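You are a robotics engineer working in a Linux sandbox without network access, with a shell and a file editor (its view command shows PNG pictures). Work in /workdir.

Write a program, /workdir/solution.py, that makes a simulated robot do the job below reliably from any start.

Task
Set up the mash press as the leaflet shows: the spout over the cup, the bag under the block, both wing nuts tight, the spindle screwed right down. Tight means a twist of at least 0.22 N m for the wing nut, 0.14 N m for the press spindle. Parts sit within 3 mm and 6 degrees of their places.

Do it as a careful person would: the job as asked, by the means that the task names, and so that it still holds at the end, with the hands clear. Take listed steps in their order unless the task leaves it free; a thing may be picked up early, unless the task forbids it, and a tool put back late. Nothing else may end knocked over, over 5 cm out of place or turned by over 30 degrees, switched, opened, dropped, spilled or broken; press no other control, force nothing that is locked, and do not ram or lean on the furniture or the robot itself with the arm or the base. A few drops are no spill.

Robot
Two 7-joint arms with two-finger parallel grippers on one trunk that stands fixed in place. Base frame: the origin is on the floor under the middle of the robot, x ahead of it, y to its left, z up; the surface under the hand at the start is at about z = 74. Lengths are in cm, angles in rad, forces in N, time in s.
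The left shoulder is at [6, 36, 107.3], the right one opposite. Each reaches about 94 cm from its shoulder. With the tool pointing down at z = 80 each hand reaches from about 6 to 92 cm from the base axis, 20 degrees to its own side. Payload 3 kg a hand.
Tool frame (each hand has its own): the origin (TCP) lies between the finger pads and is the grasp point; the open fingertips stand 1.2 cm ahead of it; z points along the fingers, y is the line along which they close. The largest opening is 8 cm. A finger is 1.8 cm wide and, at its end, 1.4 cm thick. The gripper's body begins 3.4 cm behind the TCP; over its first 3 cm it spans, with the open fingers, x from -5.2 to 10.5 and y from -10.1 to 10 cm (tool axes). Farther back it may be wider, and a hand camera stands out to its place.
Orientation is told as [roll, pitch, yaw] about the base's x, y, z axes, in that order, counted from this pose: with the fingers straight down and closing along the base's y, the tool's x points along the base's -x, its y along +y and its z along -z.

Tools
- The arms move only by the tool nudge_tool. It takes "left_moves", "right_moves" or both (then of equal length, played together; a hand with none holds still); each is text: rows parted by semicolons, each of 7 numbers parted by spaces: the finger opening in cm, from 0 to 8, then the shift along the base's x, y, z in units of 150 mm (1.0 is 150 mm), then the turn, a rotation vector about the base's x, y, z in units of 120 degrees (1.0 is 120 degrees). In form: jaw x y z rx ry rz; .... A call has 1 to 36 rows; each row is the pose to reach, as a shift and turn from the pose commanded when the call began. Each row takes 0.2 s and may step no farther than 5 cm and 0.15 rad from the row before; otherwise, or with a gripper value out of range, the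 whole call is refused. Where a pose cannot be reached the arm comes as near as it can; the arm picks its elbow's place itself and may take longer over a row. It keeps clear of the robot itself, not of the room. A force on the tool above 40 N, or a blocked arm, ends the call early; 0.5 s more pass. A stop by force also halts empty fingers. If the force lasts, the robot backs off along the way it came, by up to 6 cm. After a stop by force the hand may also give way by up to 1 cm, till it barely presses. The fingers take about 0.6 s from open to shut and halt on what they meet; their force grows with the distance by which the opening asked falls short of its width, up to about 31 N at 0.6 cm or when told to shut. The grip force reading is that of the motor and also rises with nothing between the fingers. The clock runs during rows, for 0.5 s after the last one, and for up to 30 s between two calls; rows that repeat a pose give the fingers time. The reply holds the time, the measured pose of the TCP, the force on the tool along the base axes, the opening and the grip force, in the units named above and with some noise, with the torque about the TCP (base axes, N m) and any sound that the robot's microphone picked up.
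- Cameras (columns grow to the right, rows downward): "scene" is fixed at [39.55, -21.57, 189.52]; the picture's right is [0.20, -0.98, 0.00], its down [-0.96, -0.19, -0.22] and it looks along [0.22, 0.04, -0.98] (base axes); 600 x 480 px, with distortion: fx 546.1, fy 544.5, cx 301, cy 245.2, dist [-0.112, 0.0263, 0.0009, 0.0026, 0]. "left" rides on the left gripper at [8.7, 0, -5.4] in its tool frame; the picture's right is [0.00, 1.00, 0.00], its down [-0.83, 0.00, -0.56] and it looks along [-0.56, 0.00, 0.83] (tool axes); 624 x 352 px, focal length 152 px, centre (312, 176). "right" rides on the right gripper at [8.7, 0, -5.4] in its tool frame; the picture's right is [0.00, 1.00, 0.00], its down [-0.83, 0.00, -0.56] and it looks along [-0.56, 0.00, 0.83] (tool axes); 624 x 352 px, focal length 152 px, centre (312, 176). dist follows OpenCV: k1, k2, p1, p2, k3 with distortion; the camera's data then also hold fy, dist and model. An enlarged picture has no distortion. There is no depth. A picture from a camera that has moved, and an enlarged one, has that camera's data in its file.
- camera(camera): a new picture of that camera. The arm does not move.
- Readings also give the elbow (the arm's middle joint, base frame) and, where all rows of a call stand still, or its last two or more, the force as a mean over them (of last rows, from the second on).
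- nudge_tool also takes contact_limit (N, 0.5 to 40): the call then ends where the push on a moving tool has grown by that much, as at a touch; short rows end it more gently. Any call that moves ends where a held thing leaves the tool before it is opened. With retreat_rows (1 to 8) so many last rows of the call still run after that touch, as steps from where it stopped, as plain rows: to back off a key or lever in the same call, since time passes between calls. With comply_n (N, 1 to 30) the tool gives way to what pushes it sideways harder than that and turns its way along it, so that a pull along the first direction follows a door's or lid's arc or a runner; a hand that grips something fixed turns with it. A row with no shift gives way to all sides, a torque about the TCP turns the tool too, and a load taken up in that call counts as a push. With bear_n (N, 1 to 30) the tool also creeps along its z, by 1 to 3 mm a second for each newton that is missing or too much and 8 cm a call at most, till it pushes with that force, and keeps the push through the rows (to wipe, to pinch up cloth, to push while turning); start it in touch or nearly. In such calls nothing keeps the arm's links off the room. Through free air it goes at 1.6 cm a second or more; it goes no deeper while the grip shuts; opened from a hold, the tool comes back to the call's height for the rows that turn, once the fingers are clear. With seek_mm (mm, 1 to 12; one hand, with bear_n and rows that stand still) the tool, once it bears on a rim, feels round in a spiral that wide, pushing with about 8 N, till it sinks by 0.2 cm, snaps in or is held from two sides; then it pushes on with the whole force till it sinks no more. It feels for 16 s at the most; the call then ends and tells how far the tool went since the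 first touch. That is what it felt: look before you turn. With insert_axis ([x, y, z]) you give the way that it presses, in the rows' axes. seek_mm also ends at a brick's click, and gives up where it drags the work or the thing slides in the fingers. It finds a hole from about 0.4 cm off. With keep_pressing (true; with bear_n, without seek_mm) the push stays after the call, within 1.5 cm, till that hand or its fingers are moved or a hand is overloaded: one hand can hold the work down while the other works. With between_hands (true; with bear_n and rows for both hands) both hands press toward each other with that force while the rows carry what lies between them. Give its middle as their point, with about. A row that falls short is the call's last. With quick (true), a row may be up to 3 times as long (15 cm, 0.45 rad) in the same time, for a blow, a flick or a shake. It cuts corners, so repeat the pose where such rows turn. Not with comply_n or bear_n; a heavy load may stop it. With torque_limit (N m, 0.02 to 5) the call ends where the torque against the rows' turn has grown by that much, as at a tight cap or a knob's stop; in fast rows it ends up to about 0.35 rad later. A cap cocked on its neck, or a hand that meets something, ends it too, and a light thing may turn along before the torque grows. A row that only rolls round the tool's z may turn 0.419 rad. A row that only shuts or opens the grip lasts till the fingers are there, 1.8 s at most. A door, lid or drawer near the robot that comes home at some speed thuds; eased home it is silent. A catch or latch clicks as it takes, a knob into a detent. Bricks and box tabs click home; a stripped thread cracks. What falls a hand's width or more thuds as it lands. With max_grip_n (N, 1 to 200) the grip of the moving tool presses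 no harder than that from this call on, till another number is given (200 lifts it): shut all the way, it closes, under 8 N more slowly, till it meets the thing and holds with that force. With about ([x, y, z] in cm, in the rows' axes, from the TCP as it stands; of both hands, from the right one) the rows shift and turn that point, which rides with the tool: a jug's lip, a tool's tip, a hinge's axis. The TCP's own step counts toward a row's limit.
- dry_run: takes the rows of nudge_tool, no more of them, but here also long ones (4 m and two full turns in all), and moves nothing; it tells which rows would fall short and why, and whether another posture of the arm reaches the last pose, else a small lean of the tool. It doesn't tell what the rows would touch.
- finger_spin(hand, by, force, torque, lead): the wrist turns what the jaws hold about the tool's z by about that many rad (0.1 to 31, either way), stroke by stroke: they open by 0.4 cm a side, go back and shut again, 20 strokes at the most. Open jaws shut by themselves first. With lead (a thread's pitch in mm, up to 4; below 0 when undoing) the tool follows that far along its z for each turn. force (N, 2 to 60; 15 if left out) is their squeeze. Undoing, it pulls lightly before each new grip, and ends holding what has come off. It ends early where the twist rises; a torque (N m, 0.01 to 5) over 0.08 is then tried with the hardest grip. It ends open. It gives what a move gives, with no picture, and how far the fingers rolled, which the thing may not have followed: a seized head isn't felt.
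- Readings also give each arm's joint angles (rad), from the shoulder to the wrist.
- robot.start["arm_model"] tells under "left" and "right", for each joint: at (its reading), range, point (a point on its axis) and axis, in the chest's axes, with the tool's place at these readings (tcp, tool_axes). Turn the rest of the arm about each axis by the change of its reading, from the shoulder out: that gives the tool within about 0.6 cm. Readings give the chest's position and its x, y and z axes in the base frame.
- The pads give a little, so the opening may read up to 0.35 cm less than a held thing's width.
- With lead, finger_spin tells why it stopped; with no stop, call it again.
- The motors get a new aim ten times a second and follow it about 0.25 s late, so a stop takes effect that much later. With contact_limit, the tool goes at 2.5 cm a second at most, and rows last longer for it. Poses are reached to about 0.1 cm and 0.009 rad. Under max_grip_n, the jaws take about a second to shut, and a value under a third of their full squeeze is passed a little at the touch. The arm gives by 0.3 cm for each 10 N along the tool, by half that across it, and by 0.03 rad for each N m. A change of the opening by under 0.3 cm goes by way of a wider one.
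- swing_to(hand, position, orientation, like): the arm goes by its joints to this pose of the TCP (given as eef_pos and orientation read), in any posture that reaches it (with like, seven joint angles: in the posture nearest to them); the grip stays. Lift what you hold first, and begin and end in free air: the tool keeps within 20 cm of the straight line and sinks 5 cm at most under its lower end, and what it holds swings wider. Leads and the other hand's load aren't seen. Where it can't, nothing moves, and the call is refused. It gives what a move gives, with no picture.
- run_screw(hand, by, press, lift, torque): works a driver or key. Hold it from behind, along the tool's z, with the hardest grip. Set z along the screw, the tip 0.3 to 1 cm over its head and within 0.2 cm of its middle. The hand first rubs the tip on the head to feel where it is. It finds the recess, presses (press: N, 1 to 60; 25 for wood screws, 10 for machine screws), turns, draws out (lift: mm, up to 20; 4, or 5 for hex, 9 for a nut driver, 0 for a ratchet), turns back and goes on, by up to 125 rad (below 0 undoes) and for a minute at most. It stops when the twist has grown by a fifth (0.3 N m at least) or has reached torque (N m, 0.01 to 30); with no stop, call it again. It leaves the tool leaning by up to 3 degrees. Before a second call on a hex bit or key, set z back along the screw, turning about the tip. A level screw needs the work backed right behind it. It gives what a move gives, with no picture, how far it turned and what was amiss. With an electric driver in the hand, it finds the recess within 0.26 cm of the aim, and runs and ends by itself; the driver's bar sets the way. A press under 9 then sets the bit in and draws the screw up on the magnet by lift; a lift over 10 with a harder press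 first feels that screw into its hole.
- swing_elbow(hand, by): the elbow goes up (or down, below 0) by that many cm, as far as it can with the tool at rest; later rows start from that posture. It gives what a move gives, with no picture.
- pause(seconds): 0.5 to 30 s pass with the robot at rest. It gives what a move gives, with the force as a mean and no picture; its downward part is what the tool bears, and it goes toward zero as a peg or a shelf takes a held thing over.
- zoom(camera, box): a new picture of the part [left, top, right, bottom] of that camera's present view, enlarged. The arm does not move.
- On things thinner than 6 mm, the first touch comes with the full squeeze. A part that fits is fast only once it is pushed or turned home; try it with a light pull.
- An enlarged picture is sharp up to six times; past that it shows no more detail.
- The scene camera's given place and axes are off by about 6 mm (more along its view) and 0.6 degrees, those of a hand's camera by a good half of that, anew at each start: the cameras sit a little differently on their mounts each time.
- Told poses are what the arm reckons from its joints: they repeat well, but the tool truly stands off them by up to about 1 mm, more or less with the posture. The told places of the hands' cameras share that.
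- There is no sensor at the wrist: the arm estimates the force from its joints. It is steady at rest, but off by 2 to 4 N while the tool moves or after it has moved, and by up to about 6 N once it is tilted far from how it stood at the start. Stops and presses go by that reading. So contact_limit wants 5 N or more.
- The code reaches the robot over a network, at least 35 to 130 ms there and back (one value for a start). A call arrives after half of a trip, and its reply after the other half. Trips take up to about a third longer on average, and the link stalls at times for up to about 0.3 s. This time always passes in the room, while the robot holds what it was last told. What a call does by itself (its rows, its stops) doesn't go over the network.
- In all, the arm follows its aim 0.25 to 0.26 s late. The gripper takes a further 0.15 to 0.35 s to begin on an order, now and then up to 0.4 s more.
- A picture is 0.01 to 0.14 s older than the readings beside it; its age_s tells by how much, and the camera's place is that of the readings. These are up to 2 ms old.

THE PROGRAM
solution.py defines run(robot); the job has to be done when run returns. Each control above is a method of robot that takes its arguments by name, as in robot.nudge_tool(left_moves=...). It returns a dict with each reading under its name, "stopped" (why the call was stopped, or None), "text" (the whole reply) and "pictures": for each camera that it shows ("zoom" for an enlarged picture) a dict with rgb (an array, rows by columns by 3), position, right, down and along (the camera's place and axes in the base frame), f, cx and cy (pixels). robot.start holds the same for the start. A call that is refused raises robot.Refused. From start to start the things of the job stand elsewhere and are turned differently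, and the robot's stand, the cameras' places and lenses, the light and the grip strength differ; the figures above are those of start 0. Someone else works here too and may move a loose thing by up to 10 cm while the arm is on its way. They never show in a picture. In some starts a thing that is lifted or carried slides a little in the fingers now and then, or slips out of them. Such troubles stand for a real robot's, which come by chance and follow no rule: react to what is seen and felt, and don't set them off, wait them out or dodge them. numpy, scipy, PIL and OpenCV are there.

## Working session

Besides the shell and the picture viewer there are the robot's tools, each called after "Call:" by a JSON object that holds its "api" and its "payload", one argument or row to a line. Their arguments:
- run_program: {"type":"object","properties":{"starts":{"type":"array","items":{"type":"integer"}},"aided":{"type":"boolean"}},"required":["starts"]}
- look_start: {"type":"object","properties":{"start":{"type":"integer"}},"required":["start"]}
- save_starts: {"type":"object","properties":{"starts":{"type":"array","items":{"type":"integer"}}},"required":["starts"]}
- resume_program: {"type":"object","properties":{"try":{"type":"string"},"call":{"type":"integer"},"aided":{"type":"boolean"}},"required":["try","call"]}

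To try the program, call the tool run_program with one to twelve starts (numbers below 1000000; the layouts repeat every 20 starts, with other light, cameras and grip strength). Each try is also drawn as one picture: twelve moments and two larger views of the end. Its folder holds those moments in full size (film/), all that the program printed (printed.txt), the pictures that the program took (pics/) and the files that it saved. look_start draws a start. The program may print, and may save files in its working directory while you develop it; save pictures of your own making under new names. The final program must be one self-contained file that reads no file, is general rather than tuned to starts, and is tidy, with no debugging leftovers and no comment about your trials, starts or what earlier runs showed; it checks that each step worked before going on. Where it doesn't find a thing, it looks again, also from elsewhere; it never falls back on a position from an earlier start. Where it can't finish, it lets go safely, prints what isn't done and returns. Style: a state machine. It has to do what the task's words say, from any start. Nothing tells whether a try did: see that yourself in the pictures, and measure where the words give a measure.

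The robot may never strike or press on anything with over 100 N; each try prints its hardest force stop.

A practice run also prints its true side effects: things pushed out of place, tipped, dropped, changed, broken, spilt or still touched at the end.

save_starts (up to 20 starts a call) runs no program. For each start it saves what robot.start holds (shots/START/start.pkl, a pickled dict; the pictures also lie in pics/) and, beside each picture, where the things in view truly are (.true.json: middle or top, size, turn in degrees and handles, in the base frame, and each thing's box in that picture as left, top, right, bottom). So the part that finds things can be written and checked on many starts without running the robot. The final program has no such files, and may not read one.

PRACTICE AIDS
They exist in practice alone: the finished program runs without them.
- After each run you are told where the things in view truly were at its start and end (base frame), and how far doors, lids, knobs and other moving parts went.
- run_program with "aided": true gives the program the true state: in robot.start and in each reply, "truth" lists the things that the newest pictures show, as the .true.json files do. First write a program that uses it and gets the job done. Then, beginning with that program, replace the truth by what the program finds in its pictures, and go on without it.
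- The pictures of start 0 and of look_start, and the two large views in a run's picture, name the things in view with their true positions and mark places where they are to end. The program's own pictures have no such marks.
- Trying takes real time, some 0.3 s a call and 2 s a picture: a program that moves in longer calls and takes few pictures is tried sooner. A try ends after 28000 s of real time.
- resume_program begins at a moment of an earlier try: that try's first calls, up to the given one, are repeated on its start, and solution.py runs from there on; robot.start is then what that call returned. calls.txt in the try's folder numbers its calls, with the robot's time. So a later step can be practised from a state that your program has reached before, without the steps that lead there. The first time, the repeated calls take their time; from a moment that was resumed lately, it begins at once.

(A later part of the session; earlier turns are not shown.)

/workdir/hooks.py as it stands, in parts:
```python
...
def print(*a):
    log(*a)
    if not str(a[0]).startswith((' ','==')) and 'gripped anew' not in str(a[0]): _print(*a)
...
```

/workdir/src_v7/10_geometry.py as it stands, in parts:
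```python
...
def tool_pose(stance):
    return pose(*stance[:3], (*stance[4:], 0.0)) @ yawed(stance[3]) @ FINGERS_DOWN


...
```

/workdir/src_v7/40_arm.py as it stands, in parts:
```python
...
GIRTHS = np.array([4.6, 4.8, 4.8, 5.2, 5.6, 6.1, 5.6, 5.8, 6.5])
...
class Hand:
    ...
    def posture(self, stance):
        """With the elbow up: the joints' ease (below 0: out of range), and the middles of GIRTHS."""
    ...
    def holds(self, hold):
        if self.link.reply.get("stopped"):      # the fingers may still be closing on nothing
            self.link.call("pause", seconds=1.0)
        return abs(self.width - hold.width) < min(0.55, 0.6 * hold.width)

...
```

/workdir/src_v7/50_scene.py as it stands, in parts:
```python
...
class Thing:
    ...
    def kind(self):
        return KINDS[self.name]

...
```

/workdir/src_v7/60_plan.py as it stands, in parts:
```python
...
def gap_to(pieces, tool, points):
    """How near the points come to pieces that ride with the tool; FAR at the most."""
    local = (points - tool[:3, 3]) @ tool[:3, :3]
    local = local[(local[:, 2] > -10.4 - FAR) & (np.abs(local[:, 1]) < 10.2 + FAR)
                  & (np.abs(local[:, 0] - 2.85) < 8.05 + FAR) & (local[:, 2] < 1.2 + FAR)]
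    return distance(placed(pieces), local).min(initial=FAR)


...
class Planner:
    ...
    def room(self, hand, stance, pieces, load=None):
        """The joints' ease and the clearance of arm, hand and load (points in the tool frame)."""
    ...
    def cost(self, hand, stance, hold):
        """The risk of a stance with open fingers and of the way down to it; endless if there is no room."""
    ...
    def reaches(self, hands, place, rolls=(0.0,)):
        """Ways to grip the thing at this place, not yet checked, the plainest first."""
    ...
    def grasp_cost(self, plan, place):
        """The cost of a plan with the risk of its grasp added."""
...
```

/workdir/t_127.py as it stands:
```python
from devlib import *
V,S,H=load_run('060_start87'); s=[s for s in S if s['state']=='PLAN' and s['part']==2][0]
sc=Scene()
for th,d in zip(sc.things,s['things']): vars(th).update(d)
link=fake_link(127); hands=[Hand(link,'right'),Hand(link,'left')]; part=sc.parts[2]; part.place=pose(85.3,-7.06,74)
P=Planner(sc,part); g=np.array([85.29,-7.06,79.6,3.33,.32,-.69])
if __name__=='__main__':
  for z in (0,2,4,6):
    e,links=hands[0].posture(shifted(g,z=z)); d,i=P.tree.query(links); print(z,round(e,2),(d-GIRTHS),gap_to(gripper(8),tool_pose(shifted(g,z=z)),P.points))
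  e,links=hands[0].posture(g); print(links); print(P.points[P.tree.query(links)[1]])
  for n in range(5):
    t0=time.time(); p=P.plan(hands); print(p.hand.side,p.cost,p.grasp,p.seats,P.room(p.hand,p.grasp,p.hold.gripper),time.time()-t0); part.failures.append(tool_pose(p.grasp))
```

```bash
cd /workdir && python3 t_127.py; python3 plain.py 062_start127 100 260 | head -80
```

```text
0 0.35 [ 1.21  1.84  2.26  3.01  2.54  3.15  9.47 15.02 18.33] 0.5384643483803768
2 0.37 [ 1.59  2.43  1.99  2.93  3.31  4.88 10.53 15.93 19.85] 1.6802375836599177
4 0.15 [ 1.63  3.48  1.8   2.24  1.    1.8   8.68 15.88 21.59] 1.6974922579413372
6 0.35 [ 2.16  4.83  2.5   1.91  2.29  4.13 10.62 17.33 23.29] 2.0
[[ 76.1  -11.32  90.25]
 [ 72.34 -13.06  94.6 ]
 [ 69.03 -13.13  91.71]
 [ 65.71 -13.19  88.82]
 [ 63.19 -10.28  87.73]
 [ 60.67  -7.37  86.64]
 [ 56.34  -9.99  92.9 ]
 [ 53.28 -14.07  99.7 ]
 [ 50.85 -18.87 106.78]]
[[ 72.6   -6.7   89.8 ]
 [ 71.99  -6.51  93.55]
 [ 71.6   -6.78  90.  ]
 [ 66.58 -13.29  80.65]
 [ 66.96 -11.76  80.66]
 [ 61.59 -11.51  78.42]
 [ 63.2  -13.72  80.01]
 [ 71.75 -21.46  93.55]
 [ 71.66 -21.72  93.55]]
right 3.5430733906056338 [85.3  -7.06 79.6   3.33  0.33 -0.69] False (np.float64(0.35292958564204335), np.float64(0.4956847710364156)) 6.465519666671753
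right 4.143073390605633 [85.3  -7.06 79.6   3.33  0.33 -0.69] False (np.float64(0.35292958564204335), np.float64(0.4956847710364156)) 7.791777610778809
right 4.743073390605633 [85.3  -7.06 79.6   3.33  0.33 -0.69] False (np.float64(0.35292958564204335), np.float64(0.4956847710364156)) 7.468021631240845
right 5.343073390605634 [85.3  -7.06 79.6   3.33  0.33 -0.69] False (np.float64(0.35292958564204335), np.float64(0.4956847710364156)) 7.791959762573242
right 5.943073390605634 [85.3  -7.06 79.6   3.33  0.33 -0.69] False (np.float64(0.35292958564204335), np.float64(0.4956847710364156)) 8.079416513442993
100 229.2 [85.3  -7.06 85.6   3.33  0.33 -0.69]
105 237.5 [85.29 -7.06 79.9   3.33  0.32 -0.69]
114 250.5 [ 75.42 -10.76 100.91   3.49   0.    -0.  ]
116 254.3 [ 77.93 -19.13 100.94   1.92  -0.     0.  ]
118 258.1 [ 75.42 -10.7  100.9    0.35  -0.     0.  ]
121 263.0 [ 72.07  -2.68 100.95  -1.22  -0.    -0.  ]
127 289.7 [85.18 -6.71 85.56  3.34  0.34 -0.69]
132 297.8 [ 75.41 -10.26 101.01   3.5    0.    -0.01]
134 301.6 [ 77.94 -18.71 100.96   1.93  -0.01  -0.  ]
137 306.3 [ 75.36 -10.33 100.97   0.36  -0.     0.  ]
140 311.3 [ 71.91  -2.35 100.98  -1.22   0.    -0.  ]
146 335.5 [85.21 -6.75 85.53  3.33  0.33 -0.69]
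153 346.1 [ 75.35 -10.45 101.06   3.5    0.    -0.01]
156 350.7 [ 77.94 -18.73 101.03   1.93  -0.    -0.  ]
158 354.5 [ 75.37 -10.41 100.99   0.35   0.    -0.  ]
160 358.3 [ 71.93  -2.43 100.99  -1.22   0.    -0.  ]
166 382.1 [85.21 -6.74 85.62  3.34  0.34 -0.69]
172 391.6 [ 75.39 -10.33 101.01   3.49  -0.    -0.  ]
174 395.3 [ 77.94 -18.73 101.03   1.93   0.     0.  ]
176 399.1 [ 75.39 -10.37 101.     0.35   0.     0.  ]
179 403.8 [ 71.9   -2.33 101.05  -1.22   0.    -0.  ]
185 426.8 [85.15 -6.73 85.56  3.33  0.34 -0.69]
190 435.1 [85.25 -6.85 79.84  3.33  0.32 -0.69]
198 447.1 [ 75.43 -10.47 101.05   3.49  -0.    -0.  ]
200 450.9 [ 77.99 -18.81 100.99   1.92   0.     0.  ]
202 454.7 [ 75.41 -10.41 100.93   0.36   0.    -0.  ]
205 459.7 [ 71.92  -2.43 100.98  -1.22   0.    -0.  ]
208 479.3 [74.54 -8.03 98.01 -1.31 -0.   -0.  ]
210 483.1 [ 72.38 -18.31  97.99   0.26  -0.    -0.  ]
212 486.9 [ 79.32 -26.11  97.97   1.83   0.     0.  ]
215 491.6 [ 77.46 -16.87  98.     3.41  -0.    -0.  ]
219 513.0 [ 81.6  -15.67  86.56  -0.    -0.    -0.15]
223 520.0 [ 81.53 -15.63  80.6    0.02   0.    -0.15]
230 536.4 [ 47.69  11.62 101.01  -0.88   0.     0.  ]
232 540.2 [ 46.34  -2.43 101.04   0.69  -0.    -0.  ]
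234 544.0 [ 60.42  -3.73 100.99   2.27   0.    -0.  ]
236 547.8 [ 61.74  10.37 101.04  -2.45  -0.01   0.  ]
238 563.9 [61.62  9.98 98.02 -2.45 -0.    0.  ]
240 567.7 [60.3  -4.18 98.06  2.26 -0.    0.  ]
242 571.5 [46.17 -2.77 98.    0.7  -0.    0.  ]
244 575.3 [47.45 11.34 97.94 -0.88 -0.    0.  ]
247 593.3 [51.83  4.84 83.61  2.7  -0.57 -0.54]
251 600.2 [51.75  4.88 77.6   2.7  -0.57 -0.54]
```

View /workdir/runs/062_start127/film.png

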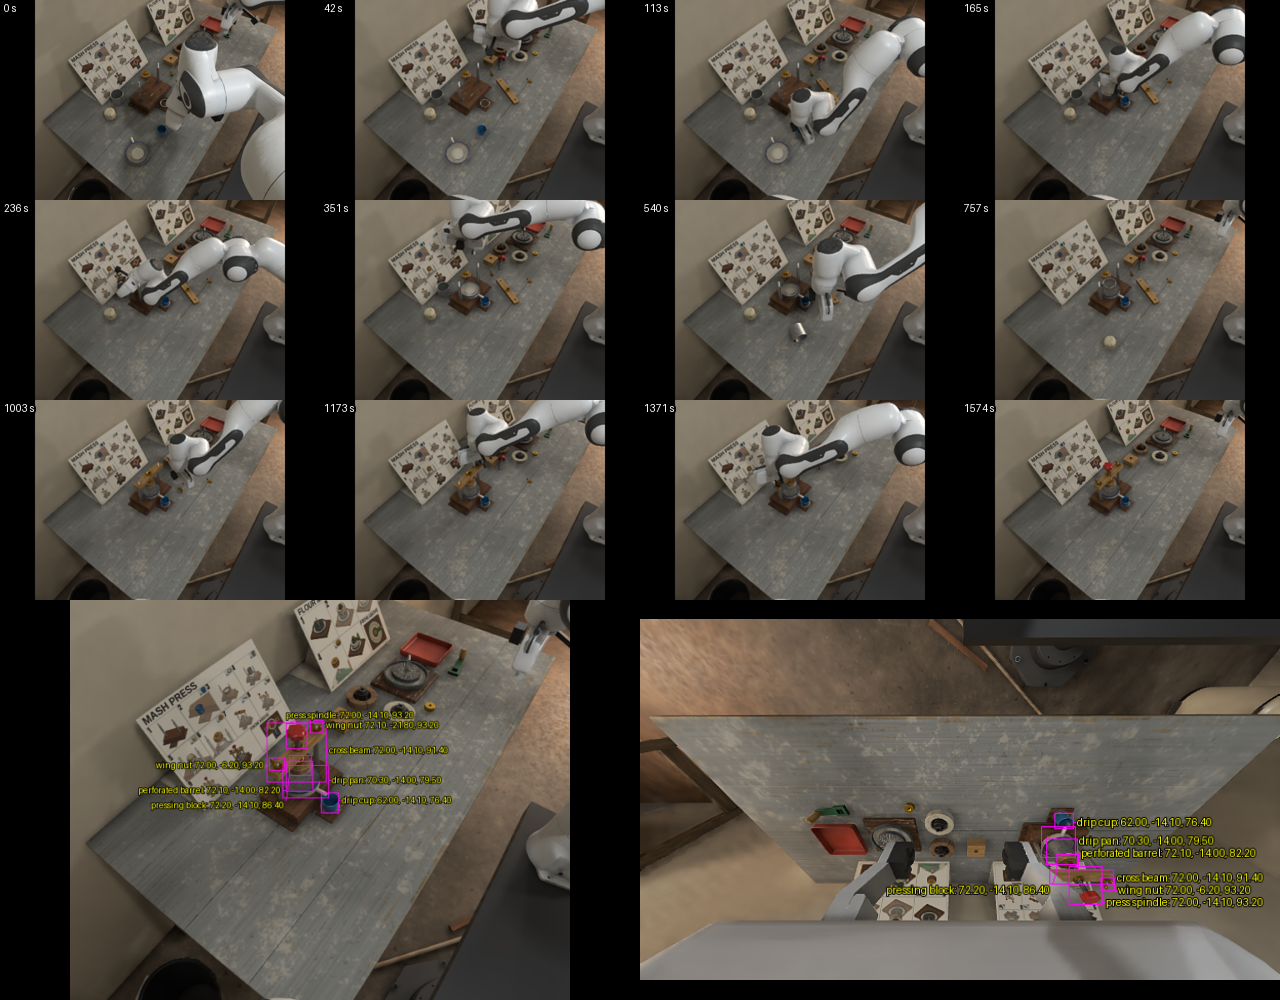

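```bash
cd /workdir && cat > t_127b.py <<'E'
from t_127 import *
print([(t.name,None if t.place is None else t.place[:2,3]) for t in sc.things])
ok=[]
for p in P.reaches(hands,part.place):
    c=P.grasp_cost(p,part.place)
    if np.isfinite(c): ok.append((c,p))
ok.sort(key=lambda o:o[0])
for c,p in ok[:30]:
    e,links=p.hand.posture(p.grasp)
    print(p.hand.side,round(c,2),part.kind.holds.index(p.hold),p.grasp,round(e,2),(P.tree.query(links)[0]-GIRTHS)[:6],round(gap_to(p.hold.gripper,tool_pose(p.grasp),P.points),2))
# why do the others fail
import collections
why=collections.Counter()
for p in P.reaches(hands,part.place):
    e,g=P.room(p.hand,p.grasp,p.hold.gripper)
    why[p.hand.side,'ease' if e<0 else 'gap' if g<.12 else 'way' if np.isinf(P.cost(p.hand,p.grasp,p.hold)) else 'other' if np.isinf(P.grasp_cost(p,part.place)) else 'ok']+=1
print(why)
E
python3 t_127b.py
```

```text
[('press', array([ 72.06, -13.92])), ('leaflet', array([ 89.81, -13.93])), ('leaflet', array([ 90.28, -75.94])), ('new stone', array([ 64.62, -57.45])), ('old stone', array([ 79.06, -57.4 ])), ('holder', array([ 78.09, -43.4 ])), ('cup', array([ 61.88, -13.95])), ('pan', array([ 72.09, -13.83])), ('barrel', array([85.3 , -7.06])), ('bag', array([80.78,  9.21])), ('block', array([ 83.68, -24.41])), ('beam', array([ 56.51, -28.46])), ('nut', array([ 71.09, -34.1 ])), ('nut', array([ 49.84, -42.49])), ('spindle', array([ 70.05, -40.3 ]))]
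Counter({('left', 'ease'): 720, ('right', 'ease'): 624, ('right', 'gap'): 96})
```

```bash
cd /workdir && python3 plain.py 062_start122 380 900 | awk '{printf "%s\n",$0}' | tail -150 | head -150 | cut -c1-70 | column -c 220
```

```text
bash: column: command not found
```

View /workdir/runs/062_start122/film.png

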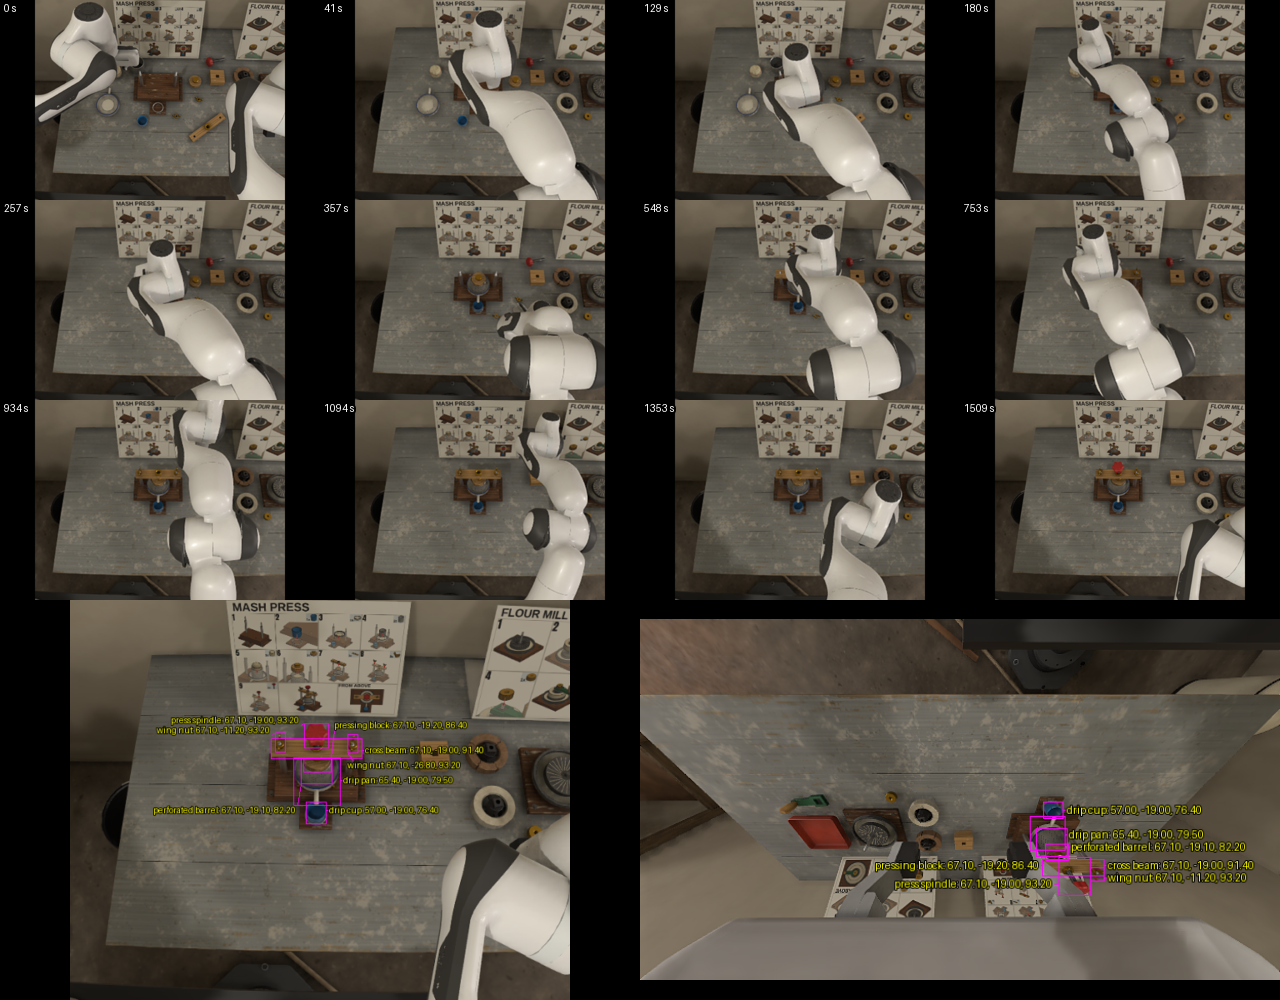

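```bash
cd /workdir && python3 plain.py 062_start122 380 900 | awk '$2>780 && $2<1330' | tr -s ' ' | paste - - | cut -c1-150
```

```text
432 785.8 [ 82.78 -48.28 81.66 -1.3 0. -0. ]	437 792.9 [ 82.92 -48.17 75.71 -1.25 -0. -0. ]
443 802.1 [ 79.93 -40.68 101.01 -1.77 -0. -0. ]	446 806.6 [ 71.01 -48.72 100.96 -0.19 0. -0. ]
448 810.3 [ 76.19 -59.61 100.97 1.38 -0. 0. ]	450 814.0 [ 78.71 -50.35 100.98 2.95 -0. -0. ]
453 821.0 [ 79.23 -46.61 97.91 3. -0. -0. ]	456 825.5 [ 77.13 -56.39 97.95 1.43 0. -0. ]
458 829.2 [ 68.65 -45.04 97.99 -0.14 0. -0. ]	460 832.9 [ 80.04 -36.53 97.99 -1.71 0. -0. ]
464 845.1 [ 78.69 -46.6 82.53 0.14 -0.03 -0.3 ]	466 849.7 [ 80.02 -36.86 100.97 -1.72 -0. -0. ]
469 854.2 [ 68.9 -45.29 100.97 -0.15 0.01 -0. ]	471 857.9 [ 77.04 -56.62 100.96 1.42 -0. 0. ]
473 861.5 [ 79.23 -46.77 100.96 3. -0.01 -0. ]	476 867.5 [ 79.19 -47.15 97.93 2.99 0. -0. ]
479 872.1 [ 76.98 -56.97 97.92 1.42 0. 0. ]	481 875.7 [ 68.7 -45.54 97.94 -0.15 0. 0. ]
483 879.4 [ 80.04 -37.09 97.97 -1.72 0. -0.01]	488 892.7 [ 78.79 -46.71 82.08 0.6 0.08 -0.12]
491 898.6 [ 79.84 -37.13 100.91 -1.72 0. -0. ]	493 902.3 [ 68.42 -45.56 100.99 -0.15 -0. -0. ]
495 905.9 [ 76.78 -56.9 100.94 1.42 -0. 0.01]	497 909.6 [ 79.21 -47.13 100.94 2.99 -0. -0. ]
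500 916.0 [ 79.22 -46.83 98.02 3. -0. -0. ]	502 919.6 [ 76.67 -56.63 97.97 1.42 -0. -0. ]
504 923.3 [ 68.15 -45.23 97.97 -0.15 0. -0. ]	506 927.0 [ 79.57 -36.74 97.96 -1.71 -0. -0.01]
510 939.3 [ 78.63 -46.69 82.02 0.26 -0.04 -0.17]	512 943.9 [ 80.01 -36.93 101. -1.71 -0. -0. ]
515 948.4 [ 68.87 -45.39 101. -0.15 0. 0. ]	517 952.1 [ 77.05 -56.7 100.91 1.42 -0. 0. ]
519 955.7 [ 79.27 -46.97 100.95 3. 0. 0. ]	522 961.9 [ 79.2 -47.14 97.96 2.99 0. -0. ]
525 966.4 [ 77.02 -56.89 98.03 1.43 0. -0. ]	527 970.1 [ 68.62 -45.44 97.98 -0.15 0. -0. ]
529 973.7 [ 79.98 -37.09 98.01 -1.72 0. -0. ]	533 986.8 [ 78.72 -46.66 82.08 0.36 -0.01 -0.16]
535 991.6 [ 79.91 -37.04 101.02 -1.72 -0. 0. ]	538 996.1 [ 68.48 -45.42 100.96 -0.15 0. 0. ]
540 999.7 [ 76.87 -56.84 101. 1.42 -0. -0. ]	542 1003.4 [ 79.2 -47.05 100.97 2.99 -0.01 -0. ]
545 1009.5 [ 79.21 -46.82 97.99 2.99 0. -0. ]	548 1014.0 [ 77.02 -56.58 98.02 1.42 0. 0. ]
550 1017.7 [ 68.58 -45.2 98. -0.14 0. -0. ]	552 1021.4 [ 79.98 -36.75 97.93 -1.71 -0. -0. ]
556 1034.2 [ 78.6 -46.57 82.69 0.55 0.15 -0.25]	558 1039.4 [ 79.91 -36.74 100.93 -1.72 -0. -0. ]
561 1043.9 [ 68.53 -45.24 100.99 -0.15 0. 0.01]	563 1047.6 [ 76.92 -56.64 100.94 1.42 -0. -0. ]
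565 1051.2 [ 79.25 -46.82 100.96 2.99 -0. -0. ]	568 1057.3 [ 79.25 -46.79 97.98 2.99 -0. -0. ]
571 1061.8 [ 76.99 -56.61 98. 1.43 0. -0. ]	573 1065.4 [ 68.59 -45.18 97.99 -0.14 0. 0. ]
575 1069.1 [ 79.91 -36.71 97.99 -1.72 -0. -0. ]	580 1083.4 [ 78.65 -46.6 82.46 0.34 -0.04 -0.17]
585 1094.3 [ 79.18 -46.71 82.41 3. 0.01 0.15]	588 1097.4 [ 79.28 -46.72 100.97 3. -0. -0. ]
591 1101.9 [ 77.07 -56.48 100.99 1.43 -0. -0. ]	593 1105.5 [ 69.41 -45.32 100.99 -0.15 0. 0. ]
595 1109.2 [ 79.98 -36.8 100.96 -1.72 0. -0. ]	598 1119.1 [ 45.93 19.03 107.08 0.3 -0.07 0.24]
600 1121.1 [ 68.02 13. 107.07 -0. 0. -0. ]	602 1124.2 [ 60.03 19.01 107.08 -1.27 0.09 0.03]
604 1127.6 [ 62.04 14.97 107.1 3.58 0.08 -0.18]	607 1135.6 [ 46.07 -27.01 106.98 0.3 -0.07 0.24]
609 1138.0 [ 62. -61.05 107. 0.1 0.01 0. ]	611 1139.9 [ 72. -40.97 106.98 0.3 0. 0. ]
613 1142.0 [ 69.94 -13.01 107.02 0.6 -0.06 0.09]	615 1145.1 [ 60.05 -23.05 106.97 1.87 -0. -0.01]
617 1148.5 [ 68.03 -33.07 106.95 3.3 0.02 -0.15]	619 1156.3 [ 58.05 -17.02 107. -1. -0. -0. ]
621 1165.3 [ 80.01 -36.73 98.01 -1.72 -0. -0. ]	624 1169.8 [ 69.25 -45.25 98. -0.15 0. -0. ]
626 1173.5 [ 77.1 -56.37 97.96 1.42 -0. 0. ]	628 1177.2 [ 79.23 -46.74 97.97 3. -0. -0. ]
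633 1191.9 [ 78.59 -46.66 82.48 0.35 -0.03 -0.17]	638 1200.0 [ 79.13 -46.61 76.5 0.7 0.03 -0.17]
644 1211.0 [ 77.85 -36.59 100.99 -1.72 0. -0.01]	647 1215.7 [ 66.38 -45.04 100.92 -0.15 0. 0. ]
649 1219.4 [ 74.77 -56.5 100.92 1.42 -0. 0. ]	651 1223.0 [ 79.21 -47.06 100.95 2.99 0. -0. ]
654 1229.1 [ 78.86 -49.07 97.93 2.97 0. -0. ]	657 1233.6 [ 76.57 -58.45 97.98 1.39 0. -0. ]
659 1237.3 [ 71.01 -47.67 97.95 -0.18 0.01 0. ]	662 1241.8 [ 79.94 -39.35 97.96 -1.75 -0. -0. ]
665 1266.4 [ 80.83 -49.46 87.98 1.16 0.55 -0.24]	670 1273.7 [ 80.58 -49.44 82.02 1. 0.5 -0.32]
678 1292.5 [ 55.46 -33.99 101.01 -1.73 0. -0. ]	680 1296.2 [ 44. -42.34 100.92 -0.16 0. -0. ]
683 1301.0 [ 52.22 -53.79 100.92 1.41 -0. 0. ]	685 1304.7 [ 63.72 -45.56 100.99 2.97 -0. 0. ]
689 1319.4 [ 55.03 -44.61 81.66 -0.52 0. 0. ]	694 1326.7 [ 55.15 -44.53 75.65 -0.53 0. -0. ]
```

```bash
cd /workdir && python3 plain.py 062_start122 0 0 432 437 453 456 458 460 464 488 510 533 556 585 633 638 665 >/dev/null
```

```text
(no output)
```

View /workdir/tmp/v.png

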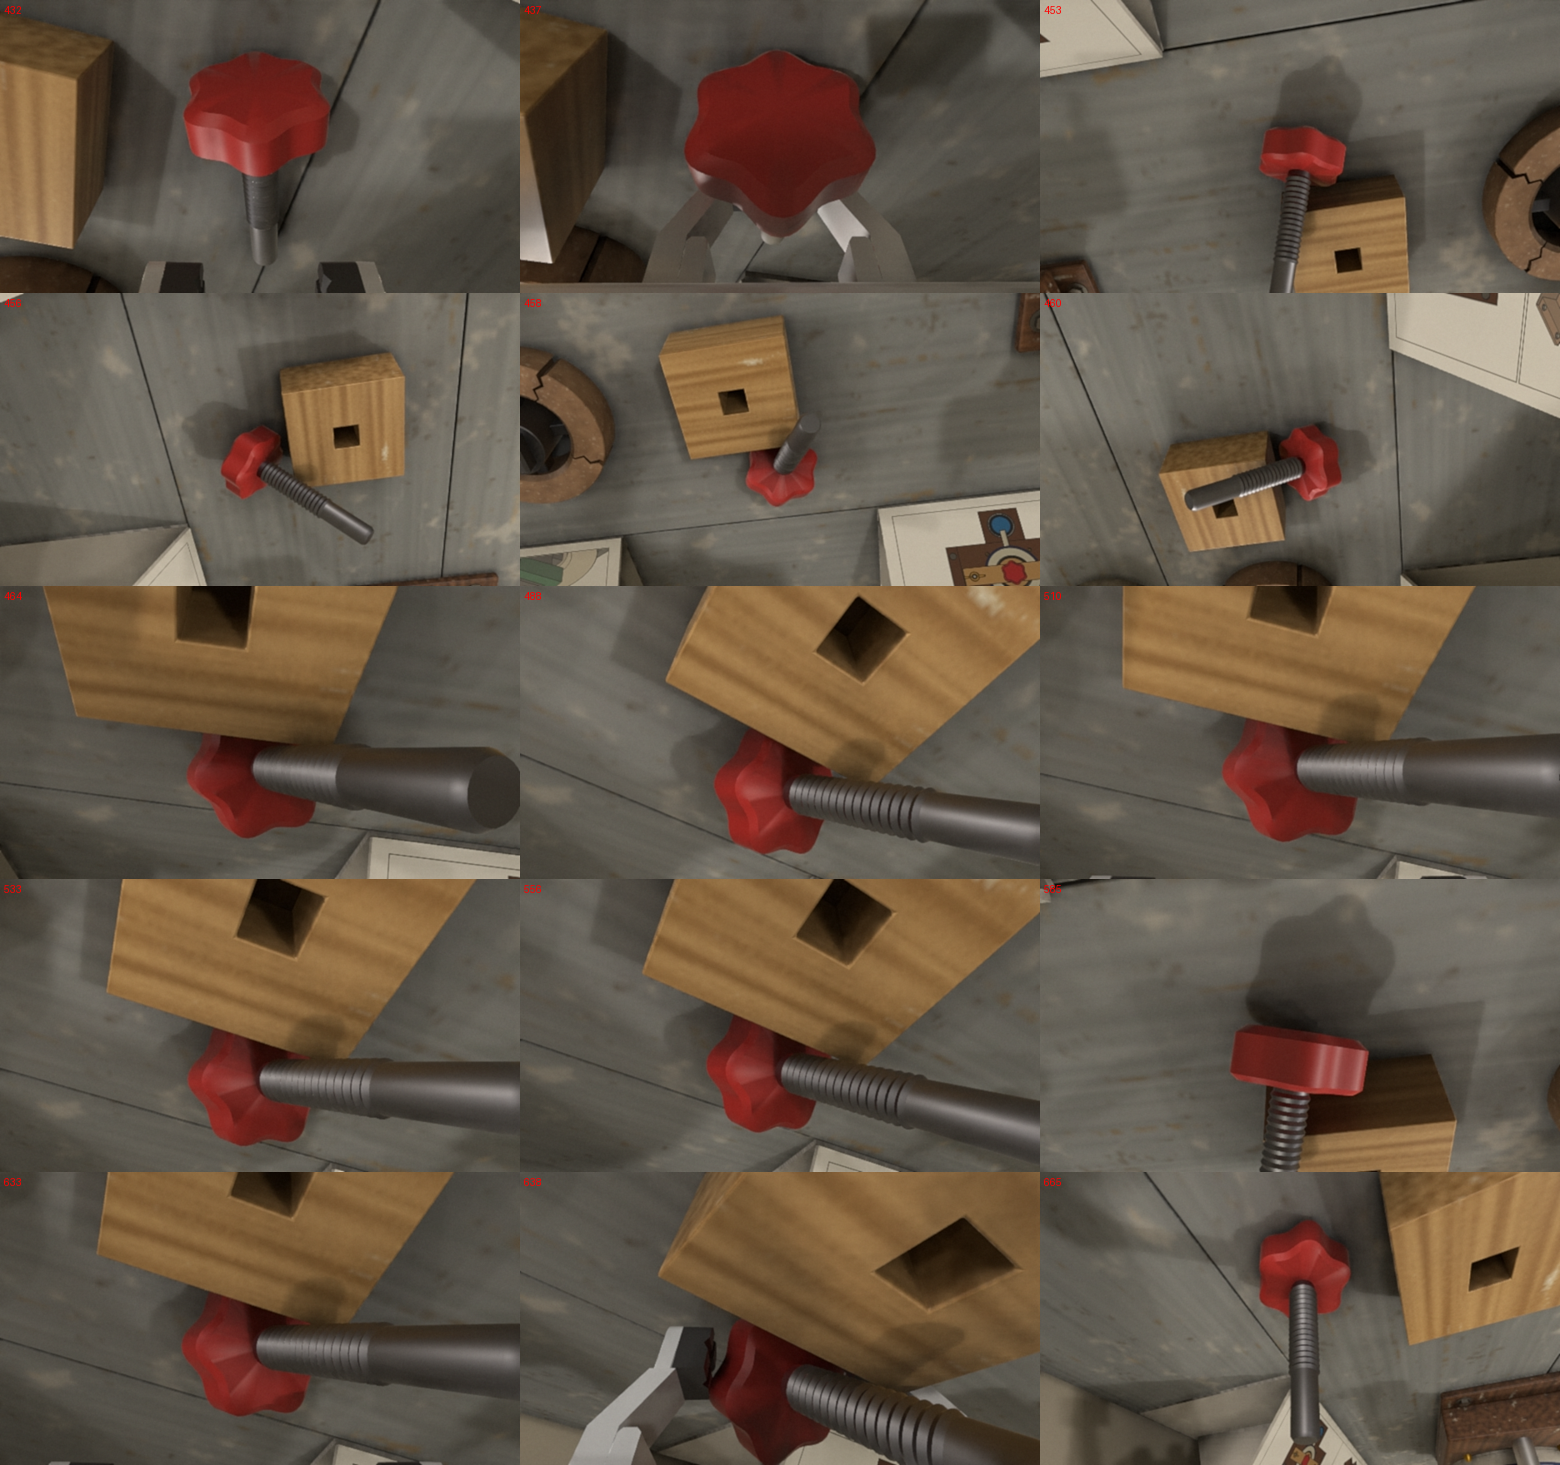

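```bash
cd /workdir && for s in 123 124; do echo == $s; python3 plain.py 062_start$s 0 260 x 2>/dev/null | tr -s ' ' | paste - - | cut -c1-150; done; echo; python3 plain.py 062_start129 0 600 x 2>/dev/null | tr -s ' ' | paste - - | cut -c1-150; grep -n pause runs/062_start129/calls.txt | head -40
```

```text
== 123
38 108.0 [52.74 -7.23 82.7 1.05 0. 0. ]	42 115.6 [52.88 -7.21 76.73 1.04 0. 0. ]
44 120.1 [ 62.03 -13.98 80.32 0.13 0. -0. ]	57 141.5 [51.8 12.13 81.81 0.41 -0. 0. ]
61 148.0 [51.96 12.11 75.87 0.4 -0. -0. ]	63 154.8 [ 67.1 -12.22 83.51 1.22 -0. -0. ]
77 184.1 [81.91 4.4 85.71 -0.79 -0.21 -0.21]	82 192.2 [81.97 4.45 79.73 -0.79 -0.21 -0.21]
105 241.0 [54.07 3.95 85.65 1.05 0.01 -0. ]	109 248.0 [54.16 3.88 79.63 1.05 -0. 0. ]
112 254.2 [ 72.08 -14.05 87.73 0.85 0. -0. ]	124 285.7 [80.61 14.47 84.45 -0.79 -0. -0. ]
128 294.2 [80.55 14.52 78.51 -0.79 -0. 0. ]	142 351.0 [80.61 14.4 84.52 -0.26 0. 0. ]
146 359.5 [80.71 14.47 78.53 -0.26 0. 0. ]	163 424.5 [54. 12.02 84.37 1.31 0. 0. ]
168 434.7 [54.1 11.89 78.42 1.31 0. 0. ]	171 441.4 [ 72.08 -14.04 92.43 1.18 0. -0. ]
190 478.2 [ 81.19 -33.23 83.67 -1.04 0.13 0.08]	194 485.2 [ 81.28 -33.39 77.76 -1.05 0.13 0.08]
196 492.5 [ 72.04 -13.85 91.71 0.98 -0.12 0.09]	208 511.0 [ 47.7 -30.37 81.61 1.08 0. 0. ]
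212 517.9 [ 47.73 -30.46 75.63 1.07 0. 0. ]	230 552.6 [ 51.79 -19.15 81.59 1.44 0. 0. ]
235 561.3 [ 51.84 -19.23 75.6 1.44 0. 0. ]	249 586.4 [ 68.26 -30.08 81.5 0.4 0. 0. ]
253 592.9 [ 68.25 -30.11 75.54 0.39 0. 0. ]	
== 124
37 105.7 [ 58.11 -11.58 82.71 -0. -0. 0. ]	42 113.2 [ 57.92 -11.5 76.75 0. -0. 0. ]
46 118.6 [ 57.02 -19.01 80.35 0.13 0. -0. ]	59 138.5 [38.89 6.02 81.83 0.86 -0. 0. ]
63 144.3 [38.87 6.06 75.82 0.86 -0. 0. ]	65 150.1 [ 62.04 -17.11 83.5 1.23 -0. -0.01]
77 168.8 [66.47 9.07 85.65 1.05 -0. 0. ]	81 175.3 [66.45 9.04 79.57 1.05 -0. -0. ]
84 182.8 [ 67.03 -18.97 87.68 0.79 0. -0. ]	96 211.3 [76.13 13.05 84.51 -0.78 -0. -0. ]
101 220.3 [76.13 13.19 78.54 -0.78 -0. -0. ]	116 276.7 [76.1 13.21 84.52 -0.26 -0. 0. ]
120 283.9 [76.14 13.15 78.49 -0.26 -0. 0. ]	138 352.1 [54.02 12.07 84.45 1.31 -0. 0. ]
143 360.4 [54.1 11.91 78.36 1.31 -0. 0. ]	147 368.2 [ 67.03 -18.92 92.41 1.18 0. 0. ]
166 403.8 [ 77.66 -39.23 83.63 -0.26 0.04 0.15]	170 410.8 [ 77.64 -39.31 77.72 -0.25 0.04 0.15]
172 416.2 [ 67.11 -18.81 91.7 0.98 -0.13 0.08]	184 434.0 [ 43.46 -40.35 81.56 0.59 0. 0. ]
198 460.9 [ 46.98 -47.01 81.67 0.34 0. 0. ]	202 467.4 [ 46.95 -47.07 75.61 0.33 -0.01 0. ]
216 493.7 [ 58.8 -41.53 81.42 0.54 -0. 0. ]	220 499.8 [ 58.72 -41.67 75.52 0.55 0. 0. ]

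37 105.8 [55.26 -8.68 82.72 0.27 -0. -0. ]	41 112.8 [55.25 -8.71 76.74 0.27 -0. -0. ]
43 115.6 [ 56.87 -19.04 80.29 0.26 0. -0. ]	56 136.9 [62.27 11.62 81.75 0.24 -0. 0. ]
69 167.6 [58.34 19.42 81.77 0.19 -0. -0. ]	74 174.8 [58.37 19.42 75.74 0.19 -0. 0. ]
76 182.3 [ 61.89 -17.2 83.48 1.22 0. -0. ]	89 202.7 [ 78.13 -10.85 85.6 0.79 0. -0. ]
93 209.5 [ 78.19 -10.76 79.6 0.79 0. -0. ]	96 215.8 [ 66.98 -19.1 87.64 0.78 -0. 0. ]
109 248.3 [79.29 10.12 84.5 -0.78 -0. 0. ]	114 256.9 [79.26 10.07 78.57 -0.79 -0. 0. ]
135 326.1 [53.97 10. 84.35 1.04 -0. 0. ]	140 334.5 [53.87 9.92 78.41 1.05 -0. 0. ]
143 341.9 [ 66.94 -18.98 92.48 0.79 -0. -0. ]	162 381.9 [ 73.72 -38.09 83.7 -1.04 0.13 0.07]
166 388.9 [ 73.81 -38.08 77.68 -1.04 0.13 0.07]	169 396.6 [ 67.02 -18.95 91.63 0.98 -0.12 0.09]
183 416.5 [ 44.34 -31.9 81.56 0.47 -0. 0. ]	187 423.3 [ 44.35 -31.96 75.56 0.47 -0. 0. ]
204 452.3 [ 60.46 -45.58 81.51 0.31 -0. 0. ]	208 458.6 [ 60.42 -45.69 75.48 0.31 -0. 0. ]
297 619.1 [ 62.56 -36.16 81.49 0.78 -0. 0. ]	301 625.4 [ 62.5 -36.27 75.48 0.78 0. -0.01]
421 824.8 [ 83.86 -48.04 81.71 1.47 -0. 0. ]	425 831.1 [ 83.79 -47.9 75.73 1.47 0. -0.01]
448 870.1 [ 56.05 -45.53 82.18 -0.64 0.54 0.72]	453 877.8 [ 56.24 -45.58 76.21 -0.62 0.52 0.73]
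47:47 122.1 s pause
281:281 596.8 s pause
282:282 597.9 s pause
283:283 599.0 s pause
285:285 600.8 s pause
286:286 601.9 s pause
287:287 603.0 s pause
307:307 639.8 s pause
384:384 775.5 s pause
390:390 780.6 s pause
391:391 781.6 s pause
393:393 783.5 s pause
394:394 784.6 s pause
395:395 785.7 s pause
397:397 787.6 s pause
398:398 788.7 s pause
399:399 789.8 s pause
401:401 791.6 s pause
402:402 792.7 s pause
403:403 793.8 s pause
405:405 795.7 s pause
406:406 796.8 s pause
407:407 797.9 s pause
409:409 799.8 s pause
410:410 800.8 s pause
411:411 801.9 s pause
460:460 895.0 s pause
510:510 989.3 s pause
511:511 990.4 s pause
512:512 991.5 s pause
```

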